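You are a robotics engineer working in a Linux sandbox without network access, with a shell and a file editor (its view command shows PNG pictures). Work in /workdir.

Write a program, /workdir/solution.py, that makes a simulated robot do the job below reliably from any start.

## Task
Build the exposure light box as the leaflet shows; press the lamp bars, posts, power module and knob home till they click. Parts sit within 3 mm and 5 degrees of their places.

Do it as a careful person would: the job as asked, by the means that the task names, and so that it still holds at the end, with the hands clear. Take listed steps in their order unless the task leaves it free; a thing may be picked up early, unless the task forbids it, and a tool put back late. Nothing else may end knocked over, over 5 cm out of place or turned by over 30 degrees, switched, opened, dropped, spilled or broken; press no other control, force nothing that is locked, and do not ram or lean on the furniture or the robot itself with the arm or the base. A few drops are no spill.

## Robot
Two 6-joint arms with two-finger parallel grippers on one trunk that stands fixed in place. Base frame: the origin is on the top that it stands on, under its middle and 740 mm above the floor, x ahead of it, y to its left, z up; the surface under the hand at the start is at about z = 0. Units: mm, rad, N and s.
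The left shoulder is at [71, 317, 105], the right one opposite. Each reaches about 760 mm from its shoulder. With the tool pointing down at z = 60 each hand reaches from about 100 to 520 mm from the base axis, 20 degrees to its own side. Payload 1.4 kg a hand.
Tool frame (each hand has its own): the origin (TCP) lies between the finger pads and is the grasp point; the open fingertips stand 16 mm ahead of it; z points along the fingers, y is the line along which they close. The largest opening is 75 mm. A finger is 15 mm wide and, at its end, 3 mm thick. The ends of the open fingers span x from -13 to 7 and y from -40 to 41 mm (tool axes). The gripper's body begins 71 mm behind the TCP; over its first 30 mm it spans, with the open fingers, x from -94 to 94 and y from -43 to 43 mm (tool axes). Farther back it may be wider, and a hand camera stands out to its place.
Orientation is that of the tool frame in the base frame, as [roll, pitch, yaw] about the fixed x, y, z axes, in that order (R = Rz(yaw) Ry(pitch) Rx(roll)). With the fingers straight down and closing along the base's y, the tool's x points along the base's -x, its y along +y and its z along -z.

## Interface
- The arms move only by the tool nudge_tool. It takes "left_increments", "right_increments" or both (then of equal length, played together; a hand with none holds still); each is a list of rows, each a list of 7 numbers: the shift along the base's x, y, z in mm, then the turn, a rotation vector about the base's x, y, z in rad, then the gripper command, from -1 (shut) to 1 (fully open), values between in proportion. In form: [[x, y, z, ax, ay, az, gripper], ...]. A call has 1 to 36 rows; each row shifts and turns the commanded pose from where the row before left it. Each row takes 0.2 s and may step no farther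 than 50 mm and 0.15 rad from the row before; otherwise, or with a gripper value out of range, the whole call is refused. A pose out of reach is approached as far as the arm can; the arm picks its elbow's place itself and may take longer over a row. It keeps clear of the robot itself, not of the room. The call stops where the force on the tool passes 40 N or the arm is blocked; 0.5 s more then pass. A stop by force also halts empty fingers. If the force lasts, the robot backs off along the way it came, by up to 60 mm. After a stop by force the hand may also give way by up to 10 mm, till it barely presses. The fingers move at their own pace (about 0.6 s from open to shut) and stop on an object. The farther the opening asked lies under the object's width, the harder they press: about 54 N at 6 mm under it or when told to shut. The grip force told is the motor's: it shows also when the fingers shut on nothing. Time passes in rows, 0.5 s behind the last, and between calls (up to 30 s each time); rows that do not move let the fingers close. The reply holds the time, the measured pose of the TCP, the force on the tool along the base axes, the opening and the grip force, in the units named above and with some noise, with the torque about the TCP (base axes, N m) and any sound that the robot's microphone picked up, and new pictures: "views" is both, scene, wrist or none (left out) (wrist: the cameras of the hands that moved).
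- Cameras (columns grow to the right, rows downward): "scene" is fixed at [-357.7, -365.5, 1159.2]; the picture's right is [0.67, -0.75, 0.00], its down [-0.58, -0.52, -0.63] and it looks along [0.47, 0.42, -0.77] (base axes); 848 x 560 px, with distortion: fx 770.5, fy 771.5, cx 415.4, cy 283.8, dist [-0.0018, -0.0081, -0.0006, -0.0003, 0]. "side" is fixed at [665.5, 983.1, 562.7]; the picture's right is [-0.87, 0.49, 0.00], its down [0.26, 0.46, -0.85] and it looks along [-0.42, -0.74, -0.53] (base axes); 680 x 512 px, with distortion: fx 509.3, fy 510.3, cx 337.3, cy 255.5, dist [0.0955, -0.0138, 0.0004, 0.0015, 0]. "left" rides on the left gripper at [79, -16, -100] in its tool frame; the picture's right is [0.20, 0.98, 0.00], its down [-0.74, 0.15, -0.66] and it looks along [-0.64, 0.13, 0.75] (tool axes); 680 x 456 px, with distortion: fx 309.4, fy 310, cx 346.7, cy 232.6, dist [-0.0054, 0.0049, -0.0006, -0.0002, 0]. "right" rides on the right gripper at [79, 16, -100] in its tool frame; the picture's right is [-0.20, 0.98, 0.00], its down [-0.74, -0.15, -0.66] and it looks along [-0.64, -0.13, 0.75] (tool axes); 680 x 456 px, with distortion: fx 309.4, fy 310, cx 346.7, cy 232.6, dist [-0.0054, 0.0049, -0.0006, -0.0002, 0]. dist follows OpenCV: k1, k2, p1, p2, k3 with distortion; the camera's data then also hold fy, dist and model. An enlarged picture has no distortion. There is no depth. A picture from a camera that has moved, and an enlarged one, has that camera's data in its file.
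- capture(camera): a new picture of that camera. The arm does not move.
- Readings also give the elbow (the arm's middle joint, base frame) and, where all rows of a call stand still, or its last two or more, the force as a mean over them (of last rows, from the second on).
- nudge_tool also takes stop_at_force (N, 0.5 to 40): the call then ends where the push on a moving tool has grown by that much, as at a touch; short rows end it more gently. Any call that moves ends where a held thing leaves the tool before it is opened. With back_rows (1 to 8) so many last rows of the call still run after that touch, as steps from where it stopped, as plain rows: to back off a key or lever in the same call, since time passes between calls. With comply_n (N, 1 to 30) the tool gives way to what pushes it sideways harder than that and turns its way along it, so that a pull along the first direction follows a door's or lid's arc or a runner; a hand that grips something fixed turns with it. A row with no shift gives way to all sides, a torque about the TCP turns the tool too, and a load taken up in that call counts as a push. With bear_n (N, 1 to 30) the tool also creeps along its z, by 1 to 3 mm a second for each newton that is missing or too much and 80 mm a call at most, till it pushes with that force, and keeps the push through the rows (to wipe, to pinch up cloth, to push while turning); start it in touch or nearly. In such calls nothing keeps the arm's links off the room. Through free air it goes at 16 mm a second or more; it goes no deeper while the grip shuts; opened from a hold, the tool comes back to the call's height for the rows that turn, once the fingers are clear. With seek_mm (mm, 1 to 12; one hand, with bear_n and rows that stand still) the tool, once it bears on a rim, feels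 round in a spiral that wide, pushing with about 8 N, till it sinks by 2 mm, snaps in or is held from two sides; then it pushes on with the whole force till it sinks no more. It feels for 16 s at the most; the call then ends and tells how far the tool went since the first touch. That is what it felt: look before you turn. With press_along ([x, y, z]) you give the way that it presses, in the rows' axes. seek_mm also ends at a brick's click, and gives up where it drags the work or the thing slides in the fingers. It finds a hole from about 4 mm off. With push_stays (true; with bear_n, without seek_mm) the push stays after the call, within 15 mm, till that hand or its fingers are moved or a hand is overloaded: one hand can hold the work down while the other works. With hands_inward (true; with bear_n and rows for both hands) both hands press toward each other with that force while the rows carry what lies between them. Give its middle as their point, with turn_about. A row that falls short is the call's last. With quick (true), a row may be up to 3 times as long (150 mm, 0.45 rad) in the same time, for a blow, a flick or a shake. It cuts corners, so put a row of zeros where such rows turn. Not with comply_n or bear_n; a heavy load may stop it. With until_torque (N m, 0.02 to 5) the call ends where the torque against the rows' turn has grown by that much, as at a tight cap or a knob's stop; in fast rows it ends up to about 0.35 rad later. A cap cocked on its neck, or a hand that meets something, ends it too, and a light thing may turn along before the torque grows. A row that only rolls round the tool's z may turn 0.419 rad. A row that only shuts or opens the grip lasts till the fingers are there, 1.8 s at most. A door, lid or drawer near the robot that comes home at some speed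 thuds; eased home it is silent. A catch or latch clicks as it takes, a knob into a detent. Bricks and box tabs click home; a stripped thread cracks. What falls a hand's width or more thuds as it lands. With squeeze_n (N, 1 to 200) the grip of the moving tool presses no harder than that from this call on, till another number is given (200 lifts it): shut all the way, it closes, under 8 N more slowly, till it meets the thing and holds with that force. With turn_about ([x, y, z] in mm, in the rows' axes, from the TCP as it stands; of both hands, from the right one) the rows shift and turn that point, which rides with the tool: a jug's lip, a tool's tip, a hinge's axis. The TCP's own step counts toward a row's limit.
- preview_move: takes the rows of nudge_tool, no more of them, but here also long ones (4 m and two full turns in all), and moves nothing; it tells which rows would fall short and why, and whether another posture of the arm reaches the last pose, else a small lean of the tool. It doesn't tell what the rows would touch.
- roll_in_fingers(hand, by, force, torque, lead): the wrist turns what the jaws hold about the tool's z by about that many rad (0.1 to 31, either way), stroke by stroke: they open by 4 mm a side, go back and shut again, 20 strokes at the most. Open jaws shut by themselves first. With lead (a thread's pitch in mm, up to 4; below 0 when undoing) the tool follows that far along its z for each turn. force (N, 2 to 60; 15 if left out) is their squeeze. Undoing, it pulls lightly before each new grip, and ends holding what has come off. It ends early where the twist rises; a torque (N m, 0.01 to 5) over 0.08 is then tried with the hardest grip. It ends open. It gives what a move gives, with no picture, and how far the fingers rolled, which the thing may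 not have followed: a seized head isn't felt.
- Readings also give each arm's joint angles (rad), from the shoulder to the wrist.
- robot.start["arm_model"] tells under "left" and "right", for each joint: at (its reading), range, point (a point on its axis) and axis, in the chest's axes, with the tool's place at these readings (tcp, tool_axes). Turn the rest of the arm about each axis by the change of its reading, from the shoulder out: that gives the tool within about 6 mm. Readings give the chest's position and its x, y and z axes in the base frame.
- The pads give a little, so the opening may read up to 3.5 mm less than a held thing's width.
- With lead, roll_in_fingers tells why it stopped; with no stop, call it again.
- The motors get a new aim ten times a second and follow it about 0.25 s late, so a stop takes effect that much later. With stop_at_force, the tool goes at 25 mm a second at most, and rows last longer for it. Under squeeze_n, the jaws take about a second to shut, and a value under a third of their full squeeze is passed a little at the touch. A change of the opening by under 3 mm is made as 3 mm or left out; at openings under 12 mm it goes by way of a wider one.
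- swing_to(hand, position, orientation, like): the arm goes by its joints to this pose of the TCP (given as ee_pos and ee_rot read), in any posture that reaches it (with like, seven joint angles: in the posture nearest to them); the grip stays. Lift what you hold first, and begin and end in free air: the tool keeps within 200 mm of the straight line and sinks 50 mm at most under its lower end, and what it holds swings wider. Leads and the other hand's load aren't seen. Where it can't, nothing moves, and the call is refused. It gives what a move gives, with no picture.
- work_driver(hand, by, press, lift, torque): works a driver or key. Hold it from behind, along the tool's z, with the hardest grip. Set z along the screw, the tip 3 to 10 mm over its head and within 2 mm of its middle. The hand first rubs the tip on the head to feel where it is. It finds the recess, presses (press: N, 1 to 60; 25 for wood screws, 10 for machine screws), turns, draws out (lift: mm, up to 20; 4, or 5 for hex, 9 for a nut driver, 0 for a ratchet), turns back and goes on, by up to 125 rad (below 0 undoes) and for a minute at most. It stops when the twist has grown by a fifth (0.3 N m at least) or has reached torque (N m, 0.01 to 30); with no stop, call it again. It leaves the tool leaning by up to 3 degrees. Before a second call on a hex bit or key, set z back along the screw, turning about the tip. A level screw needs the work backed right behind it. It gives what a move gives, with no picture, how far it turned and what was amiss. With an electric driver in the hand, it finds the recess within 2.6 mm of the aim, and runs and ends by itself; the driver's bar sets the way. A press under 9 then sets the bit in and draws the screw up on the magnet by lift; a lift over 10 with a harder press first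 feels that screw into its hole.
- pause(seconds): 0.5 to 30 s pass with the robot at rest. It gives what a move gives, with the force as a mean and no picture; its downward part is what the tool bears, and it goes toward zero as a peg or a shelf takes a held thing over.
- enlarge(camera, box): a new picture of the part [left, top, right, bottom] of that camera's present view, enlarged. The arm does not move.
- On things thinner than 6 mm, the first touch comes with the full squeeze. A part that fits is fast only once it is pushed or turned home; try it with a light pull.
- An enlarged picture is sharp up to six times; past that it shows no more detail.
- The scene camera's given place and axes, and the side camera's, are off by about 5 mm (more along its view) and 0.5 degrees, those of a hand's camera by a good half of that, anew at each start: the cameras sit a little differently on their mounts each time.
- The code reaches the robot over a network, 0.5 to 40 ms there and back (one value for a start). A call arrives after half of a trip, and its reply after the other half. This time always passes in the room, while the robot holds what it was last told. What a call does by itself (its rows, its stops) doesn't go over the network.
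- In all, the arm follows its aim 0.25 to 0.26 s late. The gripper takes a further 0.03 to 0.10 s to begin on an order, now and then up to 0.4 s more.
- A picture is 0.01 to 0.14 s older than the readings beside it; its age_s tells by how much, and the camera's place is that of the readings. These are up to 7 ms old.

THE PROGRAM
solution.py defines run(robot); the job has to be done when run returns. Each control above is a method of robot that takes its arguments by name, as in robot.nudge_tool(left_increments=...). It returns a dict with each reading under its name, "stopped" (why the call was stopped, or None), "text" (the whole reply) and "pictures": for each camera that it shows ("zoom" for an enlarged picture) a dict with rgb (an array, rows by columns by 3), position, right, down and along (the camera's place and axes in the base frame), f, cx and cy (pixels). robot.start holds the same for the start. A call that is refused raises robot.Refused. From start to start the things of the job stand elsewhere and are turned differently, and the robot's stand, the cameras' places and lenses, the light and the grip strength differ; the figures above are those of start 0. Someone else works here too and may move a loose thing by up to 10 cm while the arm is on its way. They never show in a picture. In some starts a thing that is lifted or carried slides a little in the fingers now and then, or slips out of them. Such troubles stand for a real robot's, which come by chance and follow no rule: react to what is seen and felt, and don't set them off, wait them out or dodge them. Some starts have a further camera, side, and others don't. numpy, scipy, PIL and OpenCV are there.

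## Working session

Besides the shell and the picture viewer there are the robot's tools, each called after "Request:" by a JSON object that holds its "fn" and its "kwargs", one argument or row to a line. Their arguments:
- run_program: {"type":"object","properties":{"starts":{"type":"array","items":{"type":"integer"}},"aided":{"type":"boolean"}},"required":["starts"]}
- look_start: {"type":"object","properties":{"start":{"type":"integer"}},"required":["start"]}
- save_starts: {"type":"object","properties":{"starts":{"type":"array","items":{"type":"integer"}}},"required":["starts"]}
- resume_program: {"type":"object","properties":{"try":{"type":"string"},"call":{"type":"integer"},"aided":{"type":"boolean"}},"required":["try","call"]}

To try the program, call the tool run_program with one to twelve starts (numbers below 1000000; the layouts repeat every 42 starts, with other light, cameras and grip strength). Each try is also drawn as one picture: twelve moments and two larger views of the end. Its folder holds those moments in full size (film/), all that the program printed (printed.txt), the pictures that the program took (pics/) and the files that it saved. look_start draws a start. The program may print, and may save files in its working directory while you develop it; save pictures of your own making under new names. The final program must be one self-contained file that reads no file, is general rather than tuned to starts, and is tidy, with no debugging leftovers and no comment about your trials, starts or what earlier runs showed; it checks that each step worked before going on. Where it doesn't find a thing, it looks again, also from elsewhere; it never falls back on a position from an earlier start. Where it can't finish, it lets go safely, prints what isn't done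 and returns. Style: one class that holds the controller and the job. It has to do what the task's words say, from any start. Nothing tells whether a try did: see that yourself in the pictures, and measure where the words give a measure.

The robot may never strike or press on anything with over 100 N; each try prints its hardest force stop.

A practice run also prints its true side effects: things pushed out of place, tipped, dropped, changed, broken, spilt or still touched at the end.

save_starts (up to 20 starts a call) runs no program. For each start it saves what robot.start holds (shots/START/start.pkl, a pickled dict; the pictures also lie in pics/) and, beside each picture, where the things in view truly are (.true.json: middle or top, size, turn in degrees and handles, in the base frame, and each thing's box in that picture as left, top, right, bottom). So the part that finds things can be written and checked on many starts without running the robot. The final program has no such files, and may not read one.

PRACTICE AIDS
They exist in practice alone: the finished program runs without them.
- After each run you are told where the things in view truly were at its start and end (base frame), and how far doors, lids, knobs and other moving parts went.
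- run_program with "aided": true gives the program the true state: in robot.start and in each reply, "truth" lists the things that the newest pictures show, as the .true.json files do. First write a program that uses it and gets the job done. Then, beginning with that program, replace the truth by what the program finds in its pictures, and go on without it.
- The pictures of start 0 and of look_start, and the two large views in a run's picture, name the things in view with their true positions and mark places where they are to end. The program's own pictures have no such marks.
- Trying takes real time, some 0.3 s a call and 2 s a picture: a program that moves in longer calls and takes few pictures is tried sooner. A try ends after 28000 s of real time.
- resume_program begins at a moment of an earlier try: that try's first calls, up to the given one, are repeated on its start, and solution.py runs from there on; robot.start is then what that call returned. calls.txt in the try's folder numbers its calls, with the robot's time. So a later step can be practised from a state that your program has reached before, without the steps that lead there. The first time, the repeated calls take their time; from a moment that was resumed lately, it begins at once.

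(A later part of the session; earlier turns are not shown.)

```bash
cd /workdir && cat src/m_class.py src/o_find.py src/p_plan.py
```

```text
# ---------------------------------------------------------------- the controller and the job


class LightBoxBuilder:
    """Drives the two arms and builds the box. Poses are in kit axes, and joints are true ones unless called read."""

    def __init__(self, robot):
        self.robot = robot
        self.random = np.random.default_rng(1)
        self.plate, self.kinds = plate_shape(), kit_kinds()
        self.stand = np.eye(4)
        self.fixtures = [(np.eye(4), np.array([solid(0, 0, -40, 80, 3000, 3000), solid(800, 0, 0, 270, 600, 3000)]))]
        self.parts = [Record(kind=sort, pose=None, seat=None, seen_by=None) for sort in self.kinds for _ in sort.seats]
        self.heard, self.headroom, self.in_work = '', 0, None
        self.arms = {hand: Record(name=hand, error=np.zeros(24), stand=np.eye(4), sightings=[], bias=np.zeros(6),
                                  way=np.zeros(6), lead=np.zeros(6), astray=False, grip=1.0, part=None, setbacks=[])
                     for hand in SIDE}
        self.absorb(robot.start)
        self.cameras = {name: shot_of(picture) for name, picture in robot.start['pictures'].items()}
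        for name, camera in self.cameras.items():
            camera.mount = inv(self.arms[name].read_pose) @ camera.pose if name in SIDE else camera.pose
        for arm in self.arms.values():
            arm.aim = arm.goal = arm.read

    # ------------------------------------------------------------ readings

    def absorb(self, reply):
        """Takes in a reply. The tool's pose is read more finely than the joints, so it refines them."""
        for hand, arm in self.arms.items():
            arm.read_pose = pose(reply[hand + '_ee_pos'], Rotation.from_euler('xyz', reply[hand + '_ee_rot']).as_matrix())
            q = joints_of(hand, reply[hand + '_joint angles'])
            J = jacobian(q) * np.repeat((15000, 2000), 3)[:, None]
            miss = motion(tool_pose(hand, q), arm.read_pose) * np.repeat((15, 2000), 3)
            arm.read = q + np.linalg.solve(J.T @ J + np.eye(6) * 700 ** 2, J.T @ miss)
            arm.force, arm.opening = np.array(reply[hand + '_ft_force']), reply[hand + '_opening']
            if arm.part:
                arm.part.pose = self.tool(arm) @ arm.hold
        self.heard += str(reply.get('heard', ''))

    def joints(self, arm):
        return true_joints(arm.read, arm.error)

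    def tool(self, arm, q=None):
        return arm.stand @ tool_pose(arm.name, self.joints(arm) if q is None else q)

    def solve(self, arm, T):
        """Joints for tool poses, and their room to the limits, both as they truly stand and as they are read."""
        q, room = solve_arm(arm.name, inv(arm.stand) @ T)
        read_room = solve_arm(arm.name, inv(arm.stand @ pose(EX * made_up(arm.error))) @ T, arm.error[:6])[1]
        return q, np.minimum(room, read_room)

    def other(self, arm):
        return next(a for a in self.arms.values() if a is not arm)

    # ------------------------------------------------------------ moving

    def send(self, arm, aims, **how):
        """Plays joint commands as rows of tool increments. After a stop, the command is known only roughly."""
        rows, first = [], arm.aim
        for aim in np.clip(aims, JOINT_LOW, JOINT_HIGH):
            d = motion(tool_pose(arm.name, arm.aim), tool_pose(arm.name, aim))
            n = int(max(np.linalg.norm(d[:3]) / 49, np.linalg.norm(d[3:]) / 0.148)) + 1
            rows += [np.r_[d / n, arm.grip].tolist()] * n
            arm.aim = aim
        for i in range(0, len(rows), 36):
            reply = self.robot.nudge_tool(**{arm.name + '_increments': rows[i:i + 36]}, **how)
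            self.absorb(reply)
            stopped = reply['stopped'] or next((v for k, v in reply.items() if 'out of reach' in k), None)
            if stopped:
                arm.aim, arm.astray = (first + arm.aim) / 2, True
                if reply['stopped'] or not arm.lead.any():
                    arm.aim, arm.goal, (arm.bias, arm.way, arm.lead) = arm.read, arm.read, np.zeros((3, 6))
                raise RuntimeError(f'the {arm.name} arm was stopped: {stopped}')

    def follow(self, arm, path, rest=1, force=None, trust=1.0):
        """Goes along joints given row by row, leading each joint by its friction.

        With a force, the soft joints are led further, so that the fingertips come to push down with it.
        Without one the tool is in free air, and a share (trust) of what it falls short by is made up for from then on.
        """
        path, aims = np.asarray(path), []
        leads = np.linspace(arm.lead, (force or 0) * press_lead(path[-1]), len(path) + 1)[1:]
        for goal, lead in zip(read_joints(path, arm.error), leads):
            arm.way, arm.goal, arm.lead = np.clip(arm.way + (goal - arm.goal) / 0.003, -1, 1), goal, lead
            aims.append(goal + arm.bias + arm.way * FRICTION_LAG + lead)
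        self.send(arm, aims + aims[-1:] * rest)
        if force is None:
            self.trim(arm, trust)

    def trim(self, arm, trust):
        """Learns from how far an arm in free air fell short. One that has met something gives way instead."""
        miss = arm.goal - arm.read
        if np.linalg.norm(arm.force) > 18 and np.abs(miss).max() > 0.05:
            arm.goal = arm.read
            self.send(arm, np.linspace(arm.aim, arm.aim - miss, 4))
            raise RuntimeError(f'the {arm.name} hand has met something')
        if arm.astray:
            arm.aim, arm.goal, arm.astray = arm.aim - miss, arm.read, False
        else:
            arm.bias = arm.bias + trust * np.clip(miss, -0.06, 0.06)

    def straight(self, arm, T, pace=20, **how):
        """Moves the tool in a straight line."""
        begin = true_joints(arm.goal, arm.error)
        start = self.tool(arm, begin)
        d = gap(start, self.eased(arm, T))
        n = int(np.linalg.norm(d[:3]) / 8 + np.linalg.norm(d[3:]) / 0.05) + 1
        q, room = self.solve(arm, np.array([nudged(start, d * k / n) for k in range(1, n + 1)]))
        if room.min() < -0.06:
            raise RuntimeError(f'a pose is out of reach of the {arm.name} arm')
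        self.follow(arm, paced(arm.name, [begin, *q], pace), **how)

    def settle(self, arm, T, trusts=(1, 0.5)):
        """Brings the tool to a pose in free air.

        The joints stick, have play and stop with some scatter, so they always take the same run-up,
        and their misses are averaged over several of them.
        """
        T = self.eased(arm, T)
        goal, above = self.solve(arm, np.array([T, shifted(T, EZ * 8)]))[0]
        back = above - goal + RUN_UP * np.sign(above - goal - 0.001)
        for trust in trusts:
            self.follow(arm, goal + np.outer((1, 1, 0.5, 0), back), trust=trust)

    def bear(self, arm, force, rows=3):
        """Makes the fingertips push straight down where they are."""
        self.follow(arm, [self.joints(arm)] * rows, force=force)

    def fingers(self, arm, opening, rows=3, **how):
        arm.grip = float(np.clip(2 * opening / FULL_OPEN - 1, -1, 1))
        self.send(arm, [arm.aim] * rows, **how)

    # ------------------------------------------------------------ keeping clear

    def bodies(self, *without):
        """All that stands about, as (pose, boxes)."""
        lying = [(p.pose, p.kind.hull) for p in self.parts if p.pose is not None and not any(p is w for w in without)]
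        return [*self.fixtures, (self.stand, MAST), *lying]

    def balls(self, arm, q=None, opening=None):
        middles, radii, T = robot_balls(arm.name, self.joints(arm) if q is None else q,
                                        arm.opening if opening is None else opening)
        return carry(arm.stand, middles), radii, arm.stand @ T

    def clearance(self, arm, q, opening, bodies, load=None, alone=False):
        """For each row of joints, the least distance of the arm and its load (points in tool axes) from anything."""
        P, r, T = self.balls(arm, q, opening)
        foot = slice(len(HAND), len(HAND) + 6)
        room = ball_distance(P[:, HAND_CORE], r[HAND_CORE], P[:, foot], r[foot]) - 5
        Q, s, _ = self.balls(self.other(arm), parked(self.other(arm).name) if alone else None)
        near = np.r_[HAND_CORE, len(HAND):len(s)]
        moving = np.r_[:len(HAND), len(HAND) + 2:len(r)]
        P, r = P[:, moving], r[moving]
        if load is not None:
            P = np.concatenate([P, load @ np.swapaxes(T[:, :3, :3], 1, 2) + T[:, None, :3, 3]], 1)
            r = np.r_[r, np.ones(len(load))]
        return np.min([room, ball_distance(P, r, Q[near], s[near]) - 5, body_distance(P, r, bodies),
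                       (P[..., 2] - r).min(1) - self.headroom], 0)

    def route(self, arm, goal):
        """A clear path by the joints to the goal, as its corners."""
        start, bodies = self.joints(arm), self.bodies(arm.part)
        load = None if arm.part is None else carry(arm.hold, arm.part.kind.skin)
        check = lambda q: np.minimum(self.clearance(arm, q, arm.opening, bodies, load), wrist_radius(q) - 60)
        ends = check(np.array([start, goal])) - 2
        paths = [[start, goal]]
        for scale in np.geomspace(0.1, 0.9, 240):
            detour = self.random.normal(size=(2, 6)) * (0.4, 0.5, 0.5, 0.5, 0.4, 0.4) - (0, 1, 0.2, 0, 0, 0)
            via = start + np.outer(np.sort(self.random.beta(0.5, 0.5, 2)), goal - start) + scale * detour
            paths.append([start, *np.clip(via, JOINT_LOW + 0.15, JOINT_HIGH - 0.1), goal])
        paths.sort(key=lambda corners: np.linalg.norm(np.diff(corners, axis=0), axis=1).sum())
        for margin, corners in itertools.product((25, 12, 4), paths if ends[1] > -2 else ()):
            q = np.vstack([np.linspace(a, b, int(np.abs(b - a).max() / 0.04) + 2) for a, b in zip(corners, corners[1:])])
            gone = np.abs(q[:, None] - np.array([start, goal])).max(2)
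            need = np.minimum((np.minimum(ends, margin) + 4 * margin * gone).min(1), margin)
            if (check(q[2::5]) > need[2::5]).all() and (check(q) > need).all():
                return corners
        raise RuntimeError(f'no clear way for the {arm.name} arm')

    def travel(self, arm, goal, rest=1):
        """Takes the arm to the given joints round all things, after moving the other arm off if need be."""
        for last in (False, True):
            try:
                return self.follow(arm, paced(arm.name, self.route(arm, goal), 44 if arm.part is None else 34), rest)
            except RuntimeError as trouble:
                trace('travel:', trouble)
                if last or not any(word in str(trouble) for word in ('no clear way', 'would meet')):
                    raise
                self.park(self.other(arm))

    def post(self, arm, q):
        """Takes a hand's camera to a vantage, or as far toward it as it can go."""
        try:
            self.travel(arm, q, rest=2)
        except RuntimeError as trouble:
            print(f'Looking from elsewhere: {trouble}')
            self.send(arm, [arm.aim] * 2)

    def park(self, arm, *swing):
        goal = parked(arm.name, *swing)
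        if np.abs(goal - self.joints(arm)).max() > 0.1:
            self.follow(arm, paced(arm.name, self.route(arm, goal), 44))

    # ------------------------------------------------------------ finding the parts

    def vacant(self, form, T):
        """Whether a shape at pose T is on the table and runs into nothing that is known."""
        P = carry(T, skin(form.boxes, 12, -2))
        return (box_distance(T[:3, 3] * (1, 1, 0), np.array(TABLE)) < 1
                and body_distance(P[P[:, 2] > ground(P) + 1][None], 0, self.bodies())[0] > -0.5)

    def search(self, sort, plan, shots):
        """Gives poses to the parts of a sort that have none, as far as the shots show them."""
        missing = [part for part in self.parts if part.kind is sort and part.pose is None]
        guesses = [laid(sort, T) for rest in sort.rests * bool(missing)
                   for score, T in sweep(plan, sort.form, rest, len(sort.seats) + 2, np.pi) if score > 0.45]
        fits = [examine(sort.form, T, shots, self.bodies(), ROUGHLY) for T in guesses if self.vacant(sort.form, T)]
        for fit in sorted(fits, key=credit, reverse=True):
            if missing and convincing(fit) and self.vacant(sort.form, fit.pose):
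                missing.pop().pose = fit.pose
                trace('found', sort.name, fit.share, fit.colour, fit.amount, fit.pose[:3, 3], fit.pose[2, :3])

    def search_rack(self, rack, plan, shots):
        """Finds a filled rack, and so its parts. Tells whether it did."""
        form, boxes, members = rack
        guesses = (shifted(T, EZ * ground(T[:3, 3])) for _, T in sweep(plan, form, np.eye(4), 60))
        for T in itertools.islice((T for T in guesses if self.vacant(form, T)), 10):
            fit = examine(form, T, shots, self.bodies(), (6, 6, 1.5, 0.005, 0.005, 0.04))
            trace('rack', fit.share, fit.colour, fit.pose[:3, 3])
            if convincing(fit) and fit.colour > 0.62:
                self.fixtures.append((fit.pose, boxes))
                for sort, at in members:
                    next(p for p in self.parts if p.kind is sort and p.pose is None).pose = fit.pose @ pose(at)
                return True
        return False

    def survey(self):
        """Learns the robot's errors and finds the parts. Till then the hands keep above them all."""
        self.headroom = 70
        shots, racks = self.calibrate(), kit_racks(self.kinds)
        for _ in range(3):
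            shots = self.scan(shots + self.overview(), self.table_points(), 10)
            plan = plan_view(shots, (0, -130), (720, 380), 4)
            racked = [sort.name for rack in racks for sort, _ in rack[2]]
            for sort in self.kinds[::-1]:
                if sort.name not in racked:
                    self.search(sort, plan, shots)
            racks, shots = [rack for rack in racks if not self.search_rack(rack, plan, shots)], []
            if all(part.pose is not None for part in self.parts):
                break
        self.headroom = 0

    def find(self, part):
        """Looks for a part, first round where it last was, and then all over the table."""
        areas = [((0, -130), (720, 380), 4)] * 2
        if part.pose is not None:
            reach = 150 + np.linalg.norm(part.kind.skin[:, :2], axis=1).max()
            areas = [(carry(part.pose, part.kind.middle)[:2], (reach, reach), 3)] * 2 + areas
        part.pose = part.seen_by = None
        for middle, half, cell in areas:
            for arm in self.arms.values():
                self.park(arm)
            points = self.table_points()
            points = points[(np.abs(points[:, :2] - middle) < np.array(half) - 20).all(1)]
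            shots = self.scan(self.overview() if cell > 3 else self.pictures([], points, 0), points, 8 if cell > 3 else 3)
            self.search(part.kind, plan_view(shots, middle, half, cell), shots)
            if part.pose is not None:
                return
        raise RuntimeError(f'a {part.kind.name} was not found')

    # ------------------------------------------------------------ planning

    def relays(self, sort, part, count):
        """Random free and level places where a part can be set down to be taken anew."""
        spots = skin([solid(0, -170, 0, 0, 1200, 420)], 20)[::2]
        far = np.min([np.linalg.norm(spots - carry(self.stand, foot), axis=1) for foot in ARM_FOOT.values()], 0)
        central, found = np.linalg.norm(spots - self.stand[:3, 3], axis=1), []
        for x, y, _ in self.random.permutation(spots[(far > 170) & (far < 560) & (central > 150)]):
            if len(found) >= count:
                break
            rest = sort.rests[self.random.integers(len(sort.rests)) * (self.random.random() < 0.4)]
            T = flat(x, y, 0, self.random.uniform(0, 2 * np.pi)) @ rest
            P = carry(T, skin(sort.hull, 22, 6))
            under = ground(P)
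            if np.ptp(under) == 0 and under[0] < PLATE_TOP:
                P[:, 2] = under[0] + 12
                if body_distance(P[None], 0, self.bodies(part)[2:])[0] > 14:
                    found.append(shifted(T, EZ * under[0]))
        return found

    def stops(self, sort, parts, seat, relays, twists):
        """The poses at which a hand may take or put a part on its way, with what each costs.

        Each belongs to a place, of which 0 is the seat. With a twist, the fingers meet the part askew and right it.
        """
        found = []

        def add(place, T, rise, take=np.inf, put=np.inf, part=None, twist=np.zeros(3)):
            found.extend(Record(place=place, pose=T @ turn, seat=seat @ turn, rise=rise, take=take, put=put,
                                part=part, twist=twist) for turn in sort.turns)

        for tilt in sort.tilts:
            add(0, tilted(sort, shifted(seat, EZ * sort.entry), EX, tilt), 6, put=25 * tilt + 0.5 * (tilt > 0))
        for (k, part), (roll, yaw) in itertools.product(enumerate(parts, 1), twists):
            if not (yaw and sort.heavy):
                add(k, part.pose, 22, take=25 * abs(roll) + 14 * abs(yaw), part=part, twist=np.array([roll, 0, yaw]))
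        for k, T in enumerate(relays, 1 + len(parts)):
            add(k, T, 15, take=0, put=4 + 2 * (T[2, 2] < 0.7))
            for roll in (-0.55, 0.55) if len(sort.rests) == 4 and len(sort.turns) == 2 else ():
                add(k, shifted(tilted(sort, T, T[:3, 0], roll), EZ * 2), 15, put=7)
        return found

    def reach_costs(self, arm, stops, grasps, widths):
        """For each stop and grasp, the cost of the arm's posture, and how far the hand stays above the ground.

        Postures like those in which something went wrong cost more.
        """
        tools = np.array([tools_at(s.pose, grasps, s.twist) for s in stops])
        rise, floor = np.array([(s.rise, min(ground(s.pose[:3, 3]), s.pose[2, 3])) for s in stops]).T
        room, twist = self.solve(arm, tools)[1], np.array([s.twist for s in stops])
        i, j = np.nonzero(room > 0.025)
        raised, up, height = tools[i, j], tools[i, j, 2], np.zeros(room.shape)
        raised[:, 2, 3] += rise[i]
        room[i, j] = np.minimum(room[i, j], self.solve(arm, raised)[1])
        balls = up[:, :3] @ HAND[:, :3].T + np.outer(up[:, 1] * opening_for(widths[j], twist[i]) / 2, HAND[:, 4])
        height[i, j] = (balls - HAND[:, 3]).min(1, initial=60) + up[:, 3] - floor[i]
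        failed = sum(np.exp(-(((tools - T) / (0.45, 0.45, 0.45, 25)) ** 2).sum((2, 3))) for T in arm.setbacks)
        cost = 0.15 / (np.abs(room) + 0.1) + 0.6 * (1 + tools[..., 2, 2]) + 1.5 * failed ** 2
        return np.where(room > 0.025, cost, np.inf), height

    def plan(self, sort, seat, holder=None):
        """The next move of the cheapest way to bring a part of a sort to its seat, by way of relays if need be.

        Gives the arm, the stop to take it at (None if the holder has it already), the stop to put it at, and the grasp;
        or None if there is no way.
        """
        arms, grasps, widths, costs = list(self.arms.values()), sort.grasps, sort.widths, sort.costs
        parts = [p for p in self.parts if p.kind is sort and p.pose is not None and p.seat is None and not holder]
        parts = [p for p in parts if p is self.in_work] or parts
        if holder:
            grasps, widths, costs = np.r_[grasps, [inv(holder.hold)]], np.r_[widths, holder.width], np.r_[costs, np.inf]
        for count, twists, enough in ((0, TWISTS[:1], 8), (60, TWISTS, 25), (200, TWISTS, 99)):
            mover = holder.part if holder else parts[0] if len(parts) == 1 else None
            stops = self.stops(sort, parts, seat, self.relays(sort, mover, count * sort.stands), twists)
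            place, take, put = np.array([(s.place, s.take, s.put) for s in stops]).T
            reach, clear = np.concatenate([[self.reach_costs(arm, stops[i:i + 50], grasps, widths) for arm in arms]
                                           for i in range(0, len(stops), 50)], 2).swapaxes(0, 1)
            a, s, g = np.nonzero((reach < np.inf) & (clear > 0.3))
            reach, clear, place = reach[a, s, g], clear[a, s, g], place[s].astype(int)
            checked = np.zeros(len(reach), bool)
            while True:
                cost = reach + np.where(clear > 0.3, 1.5 / (np.abs(clear) + 0.5), np.inf)
                to_go = np.r_[0, np.full(len(stops), np.inf)]
                for _ in range(4):
                    putting, holding = cost + put[s] + to_go[place], np.full((2, len(grasps)), np.inf)
                    np.minimum.at(holding, (a, g), putting)
                    taking = cost + take[s] + costs[g] + holding[a, g]
                    np.minimum.at(to_go, place, taking)
                first = (a == arms.index(holder)) & (g == len(grasps) - 1) if holder else place <= len(parts)
                totals = np.where(first, putting if holder else taking, np.inf)
                if totals.min(initial=np.inf) > enough:
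                    break
                way = [totals.argmin()]
                while place[way[-1]]:
                    last = way[-1]
                    if len(way) % 2 == bool(holder):
                        way.append(np.where(place == place[last], taking, np.inf).argmin())
                    else:
                        way.append(np.where((a == a[last]) & (g == g[last]), putting, np.inf).argmin())
                k = next((k for k in way if not checked[k]), None)
                if k is None:
                    trace('plan', sort.name, totals.min(), [(arms[a[k]].name, stops[s[k]].pose[:3, 3].round().tolist(), round(np.degrees(np.arccos(-(stops[s[k]].pose @ grasps[g[k]])[2, 2].clip(-1, 1)))), round(clear[k], 1), round(stops[s[k]].put, 1) if stops[s[k]].part is None else stops[s[k]].twist.tolist()) for k in way])
                    return Record(arm=arms[a[way[0]]], take=None if holder else stops[s[way[0]]],
                                  put=stops[s[way[not holder]]], grasp=grasps[g[way[0]]], width=widths[g[way[0]]])
                row = np.flatnonzero((a == a[k]) & (s == s[k]))
                clear[row], checked[row] = self.hand_room(arms[a[k]], stops[s[k]], mover,
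                                                          grasps[g[row]], widths[g[row]]), True
        return None

    def hand_room(self, arm, stop, mover, grasps, widths):
        """How far an arm stays from everything when it comes down to a stop and opens its fingers, for each grasp."""
        bodies, least = self.bodies(stop.part, mover), np.full(len(grasps), 60.0)
        sunk, above = pose(stop.seat[:3, 3], stop.pose[:3, :3]), shifted(stop.pose, EZ * 45)
        for T, width in itertools.product([stop.pose, above] + [sunk] * (stop.place == 0), np.unique(widths)):
            some = widths == width
            q, room = self.solve(arm, tools_at(T, grasps[some], stop.twist))
            clear = self.clearance(arm, q, opening_for(width, stop.twist), bodies, alone=True)
            least[some] = np.minimum(least[some], np.where(room > 0.025, clear, 60 * (T is above)))
        return least
```

```bash
cd /workdir && cat src/n_look.py
```

```text
    # ------------------------------------------------------------ looking

    def eye(self, name, q=None):
        """The pose of a camera."""
        if name not in SIDE:
            return self.stand @ self.cameras[name].mount
        return self.tool(self.arms[name], q) @ nudged(self.cameras[name].mount, self.arms[name].error[12:18])

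    def mask(self, shot, name, depth=np.inf):
        """Notes in a shot what the robot hides, as far as it is nearer than depth."""
        shot.hidden[:], shot.bodies = 0, []
        for arm in self.arms.values():
            P, r, T = self.balls(arm)
            boxes = finger_boxes(arm.opening)
            shot.bodies.append((T, boxes))
            for finger in np.split(boxes, 2):
                corners = carry(inv(shot.pose) @ T, skin(finger, 999, 1.5))
                if corners[:, 2].min() > 5:
                    cv2.fillConvexPoly(shot.hidden, cv2.convexHull(project(shot, corners).astype(np.int32)), 1)
            P = carry(inv(shot.pose), P)
            solid_part = np.r_[HAND[:, 4] == 0, np.ones(len(r) - len(HAND), bool)]
            for i in np.flatnonzero(solid_part & (P[:, 2] > 1.5 * r + 10) & (P[:, 2] < depth + r)
                                    & (np.abs(P[:, :2]).max(1) < 2 * P[:, 2])):
                size = int(shot.focal[0] * (r[i] + (3 if i < len(HAND) else 12)) / P[i, 2])
                cv2.circle(shot.hidden, project(shot, P[i]).astype(int).tolist(), size, 2, -1)

    def picture(self, name, around=None):
        """A new shot, enlarged to the given points if they take up little of the view."""
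        camera, eye, depth, box = self.cameras[name], self.eye(name), np.inf, None
        if around is not None:
            P = carry(inv(eye), around)
            uv, depth = np.clip(project(camera, P), 0, camera.size), P[:, 2].mean()
            half = camera.size / 2 * max((np.ptp(uv, axis=0) / camera.size).max(), 1 / 5)
            middle = np.clip((uv.min(0) + uv.max(0)) / 2, half, camera.size - half)
            if half[0] < 0.4 * camera.size[0]:
                box = np.r_[middle - half, middle + half].round().astype(int).tolist()
        if box:
            shot = shot_of(self.robot.enlarge(camera=name, box=box)['pictures']['zoom'])
        else:
            shot = shot_of(self.robot.capture(camera=name)['pictures'][name])
        shot.name, shot.pose, shot.white = name, eye, camera.white
        shot.doubt = HAND_DOUBT if name in SIDE else FIXED_DOUBT
        self.mask(shot, name, depth)
        return shot

    def pictures(self, names, points, margin):
        """Shots of the points and their surroundings, from the named cameras and the fixed ones that see them."""
        around = np.vstack([points + margin * step for step in (EX, -EX, EY, -EY)])
        shots = []
        for name, camera in self.cameras.items():
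            camera.pose = self.eye(name)
            P = carry(inv(camera.pose), points)
            self.mask(camera, name, P[:, 2].mean())
            if (name in names or name not in SIDE) and in_view(camera, P).mean() > 0.1:
                shots.append(self.register(self.picture(name, around), points.mean(0)))
        return shots

    def register(self, shot, spot):
        """Corrects a shot's pose by what it shows of the box so far, and notes the doubt that is left about a spot."""
        hiding = lambda own: [(p.pose, p.kind.hull + (0, 0, 0, 1, 1, 1)) for p in self.parts
                              if p.pose is not None and p is not own]
        known = [(p.kind.form, p.pose, hiding(p) + [(np.eye(4), np.array([PLATE]))]) for p in self.parts
                 if p.seat is not None and p.kind.clicks] + [(self.plate, np.eye(4), hiding(None))]
        views = [(shot, form, functools.partial(turned, T, pivot=spot), bodies) for form, T, bodies in known
                 if len(showing(shot, form, T, bodies)) > 5]
        fits = []
        for spread in np.outer((1, 2, 3.5), np.diag(shot.doubt)):
            x, covariance = fit_edges(views, spread, (1.5, 0.7, 0), hunt(views, spread))
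            amount, share, _ = np.reshape([support(s, form, place(x), b) for s, form, place, b in views], (-1, 3)).T
            fits.append((amount @ (share - 0.55), x, covariance))
            if amount @ (share - 0.75) >= 0:
                break
        evidence, x, covariance = max(fits, key=lambda fit: fit[0])
        shot.note = shot.name, x[:3].round(1).tolist(), round(evidence)  # DEV
        shot.evidence, shot.spot = evidence, spot
        if evidence > 8:
            shot.pose = inv(turned(np.eye(4), x, spot)) @ shot.pose
            shot.doubt = np.linalg.cholesky(covariance + np.diag(np.repeat((0.15, 0.001), 3) ** 2))
        return shot

    def fit_plate(self, shot, T):
        """Fits the plate from a guess. Gives the fit's support, the pose as seen, and that pose's covariance."""
        for reaches in ((14, 9, 5, 3), (2, 0, 0)):
            view = (shot, self.plate, functools.partial(nudged, T), [])
            x, covariance = fit_edges([view], (25, 25, 25, 0.06, 0.06, 0.08), reaches)
            T = nudged(T, x)
        whole = min(1, len(showing(shot, self.plate, T)) / len(self.plate.points) / 0.6)
        return Record(share=support(shot, self.plate, T)[1] * whole, pose=T, covariance=covariance)

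    def locate_plate(self, shot, middle=(0, -25), half=(280, 280), span=0.4):
        """The best fit of the plate anywhere in a part of the table."""
        plan = plan_view([shot], middle, half, 5, relief=False)
        best = self.fit_plate(shot, np.eye(4))
        for height in (0, 20, -20, None):
            if best.share < 0.92:
                guesses = ([best.pose @ pose(EY * y) for y in (-36, 36, -72, 72)] if height is None else
                           [T for _, T in sweep(plan, self.plate, pose(EZ * height), 3, span)])
                best = max([best] + [self.fit_plate(shot, T) for T in guesses], key=lambda fit: fit.share)
        return best

    def balance(self, shot, T):
        """Takes the plate's top as the camera's white."""
        P = carry(inv(shot.pose) @ T, skin([solid(x, -25, PLATE_TOP, PLATE_TOP, 10, 220) for x in (-88, 88)], 10))
        P = P[in_view(shot, P, cover=1)]
        if len(P):
            shot.white[:] = np.percentile(sample(shot.image, project(shot, P)[None])[0], 65, axis=0)

    def find_plate(self):
        """Finds the base plate roughly, from any camera, and sets the kit's axes by it."""
        def fits():
            for swings in SWINGS:
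                for arm, swing in zip(self.arms.values(), swings):
                    arm.grip = -0.7
                    self.park(arm, swing)
                for name in sorted(self.cameras, key=lambda n: n in SIDE):
                    yield self.locate_plate(self.picture(name), (450, 0), (480, 800), 2 * np.pi)

        found = next((fit for fit in fits() if fit.share > 0.72), None)
        if found is None:
            raise RuntimeError('the base plate was not found')
        self.stand = inv(flat(*found.pose[:2, 3], 0, heading(found.pose)))
        for arm in self.arms.values():
            arm.stand = self.stand
        self.fixtures = [(np.eye(4), np.array([box])) for box in (TABLE, MAT, BACK_WALL, PLATE)] + [LEAFLET]

    def vantage(self, arm, points, worth, room, near=None, of=None, alone=True):
        """The clear posture from which the hand's camera sees the points best, and how good it is.

        worth gives that from the postures, from which points each sees, and from the lines of sight to them.
        If they are points of a part, what stands in front of them counts too.
        """
        camera, now = self.cameras[arm.name], self.joints(arm)
        camera.pose = self.eye(arm.name)
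        self.mask(camera, arm.name, 150)
        toward = carry(inv(arm.stand), points) - ARM_FOOT[arm.name]
        q = self.random.uniform((-0.7, -0.8, -0.9, 0.2, -0.9, -1.8), (0.7, 1.2, 1.0, 1.42, 0.9, 1.8), (6000, 6))
        q[:, 0] = np.clip(q[:, 0] + self.random.choice(np.arctan2(toward[:, 1], toward[:, 0]), len(q)), -2.2, 2.2)
        if near is not None:
            scatter = self.random.normal(size=q.shape) * self.random.uniform(0.03, 0.4, (len(q), 1)) * (0.4, 1, 1, 1, 1, 1)
            q = np.clip(near + scatter, JOINT_LOW + 0.1, JOINT_HIGH - 0.1)
        q[0] = now
        C = self.eye(arm.name, q).astype(np.float32)
        score = np.zeros(len(q))
        for some in np.split(np.arange(len(q)), 12):
            sight = points.astype(np.float32) - C[some, None, :3, 3]
            score[some] = worth(q[some], in_view(camera, sight @ C[some, :3, :3], 15, 1), sight)
        score *= (self.tool(arm, q)[:, 2, 3] > room + 25) & (wrist_radius(q) > 90)
        score *= np.exp(-0.08 * np.abs(q - now).max(1))
        best = np.argsort(-score)[:250]
        best = best[self.clearance(arm, q[best], arm.opening, self.bodies(), alone=alone) > room][:80]
        if not len(best):
            return now, 0.0
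        if of is not None:
            P, r, _ = self.balls(self.other(arm))
            hiding = self.bodies(of)[3:] + [(np.eye(4), np.c_[P, np.outer(r, [0.9] * 3)])] * (not alone)
            score[best] *= [1.01 - blocked(eye, points, hiding).mean() for eye in C[best, :3, 3]]
        return q[best[score[best].argmax()]], score[best].max()

    def sight_plate(self, arm):
        """Looks at the plate from a posture unlike the earlier ones, and refits the arms' errors. Gives the shot."""
        before = [s.read for s in arm.sightings]
        spots = skin([solid(0, -25, PLATE_TOP, PLATE_TOP, 270, 270)], 70)[::2]

        def worth(q, seen, sight):
            far = np.linalg.norm(sight.mean(1), axis=1)
            novel = np.min([np.linalg.norm((q - b) * (1, 1, 1, 1.5, 1.5, 0.7), axis=1) for b in before] or [1], 0)
            return seen.mean(1) ** 3 * -sight[:, 0, 2] / far / np.maximum(far, 300) * np.minimum(novel, 2.0) ** 1.5

        self.post(arm, self.vantage(arm, spots, worth, 45)[0])
        shot = self.picture(arm.name, spots * (1.25, 1.25, 1) if len(before) > 1 else None)
        fit = self.locate_plate(shot)
        share, T, covariance = fit.share, fit.pose, fit.covariance
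        trace('sight', arm.name, share, gap(np.eye(4), T) * [1, 1, 1, 57, 57, 57], arm.read)
        if share < 0.78:
            return None
        self.balance(shot, T)
        shot.pose = inv(T) @ shot.pose
        self.refit(arm, shot.pose, covariance * 0.3, np.zeros(3))
        return shot

    def refit(self, arm, eye, covariance, spot):
        """Notes where the hand's camera is, with its covariance about a spot, and fits the arm's errors anew."""
        lever = np.stack([gap(eye, turned(eye, d, spot)) / 1e-4 for d in np.eye(6) * 1e-4], 1)
        doubt = lever @ covariance @ lever.T + np.diag(np.repeat((0.4, 0.002), 3) ** 2)
        arm.sightings.append(Record(read=arm.read, eye=eye, weight=inv(np.linalg.cholesky(doubt))))
        own, foot = arm.sightings, pose(ARM_FOOT[arm.name])
        stand = lambda error: nudged(self.stand @ foot, error[18:]) @ inv(foot)

        def misses(u):
            error = u * ARM_SPREAD
            tools = stand(error) @ tool_pose(arm.name, true_joints(np.array([s.read for s in own]), error))
            off = gap(np.array([s.eye for s in own]), tools @ nudged(self.cameras[arm.name].mount, error[12:18]))
            return np.concatenate([u] + [s.weight @ d for s, d in zip(own, off)])

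        fit = least_squares(misses, arm.error / ARM_SPREAD, loss='soft_l1', f_scale=2.5, max_nfev=25)
        arm.error = fit.x * ARM_SPREAD
        arm.stand = stand(arm.error)

    def calibrate(self):
        """Learns where the hands and all cameras truly are against the plate. Gives the shots taken."""
        shots = []
        for arm in sorted(self.arms.values(), key=lambda a: np.linalg.norm(carry(self.stand, ARM_FOOT[a.name]))):
            good = (shot for shot in (self.sight_plate(arm) for _ in range(14)) if shot)
            own = list(itertools.islice(good, 8))
            if len(own) < 4:
                raise RuntimeError(f'the {arm.name} camera does not make out the plate')
            shots += own
            trace(arm.name, np.degrees(arm.error[:6]), np.degrees(arm.error[6:12]), arm.error[12:15], np.degrees(arm.error[15:18]), arm.error[18:21], np.degrees(arm.error[21:]))
            self.park(arm)
        waiting = [name for name in self.cameras if name not in SIDE]
        for swings in SWINGS[:3]:
            for arm, swing in zip(self.arms.values(), swings if waiting else ()):
                self.park(arm, swing)
            for name in list(waiting):
                shot = self.picture(name, skin([PLATE], 999, 50))
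                fit = self.locate_plate(shot, span=0.05)
                trace(name, fit.share, gap(np.eye(4), fit.pose) * [1, 1, 1, 57, 57, 57])
                if fit.share > 0.78:
                    self.balance(shot, fit.pose)
                    self.cameras[name].mount = inv(fit.pose @ self.stand) @ shot.pose
                    waiting.remove(name)
        for name in waiting:
            del self.cameras[name]
        return shots

    def scan(self, shots, points, most):
        """Adds shots from the hands until the points on the table have all been seen well."""
        def quality(seen, sight):
            far = np.linalg.norm(sight, axis=-1)
            return seen * (sight[..., 2] / far) ** 2 * np.minimum(400 / far, 1.2)

        def lacking():
            got = sum(quality(in_view(s, carry(inv(s.pose), points), cover=1), points - s.pose[:3, 3]) for s in shots)
            return np.exp(-2.0 * got) * np.ones(len(points))

        for _ in range(most):
            need = lacking()
            worth = lambda q, seen, sight: (1 - np.exp(-2.0 * quality(seen, sight))) @ need / len(points)
            (q, gain), arm = max(((self.vantage(arm, points, worth, 45), arm) for arm in self.arms.values()
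                                  if arm.part is None), key=lambda option: option[0][1])
            trace('scan', arm.name, gain, need.mean(), need.max())
            if gain < 0.02:
                break
            self.park(self.other(arm))
            self.post(arm, q)
            shots.append(self.picture(arm.name))
        return shots

    def overview(self):
        """Enlarged shots of the whole table from the fixed cameras."""
        tiles = [skin([solid(x, -170, 0, 0, 460, 600)], 999) for x in (-400, 0, 400)]
        return [self.picture(name, tile) for name in self.cameras if name not in SIDE for tile in tiles]

    def table_points(self):
        """Points over the part of the table that the arms can reach."""
        P = skin([solid(0, -170, 0, 0, 1400, 600)], 60)[::2]
        far = np.min([np.linalg.norm(P - carry(self.stand, foot), axis=1) for foot in ARM_FOOT.values()], 0)
        return P[(far < 740) & (far > 90) & (box_distance(P, np.array(PLATE)) > 1)]
```

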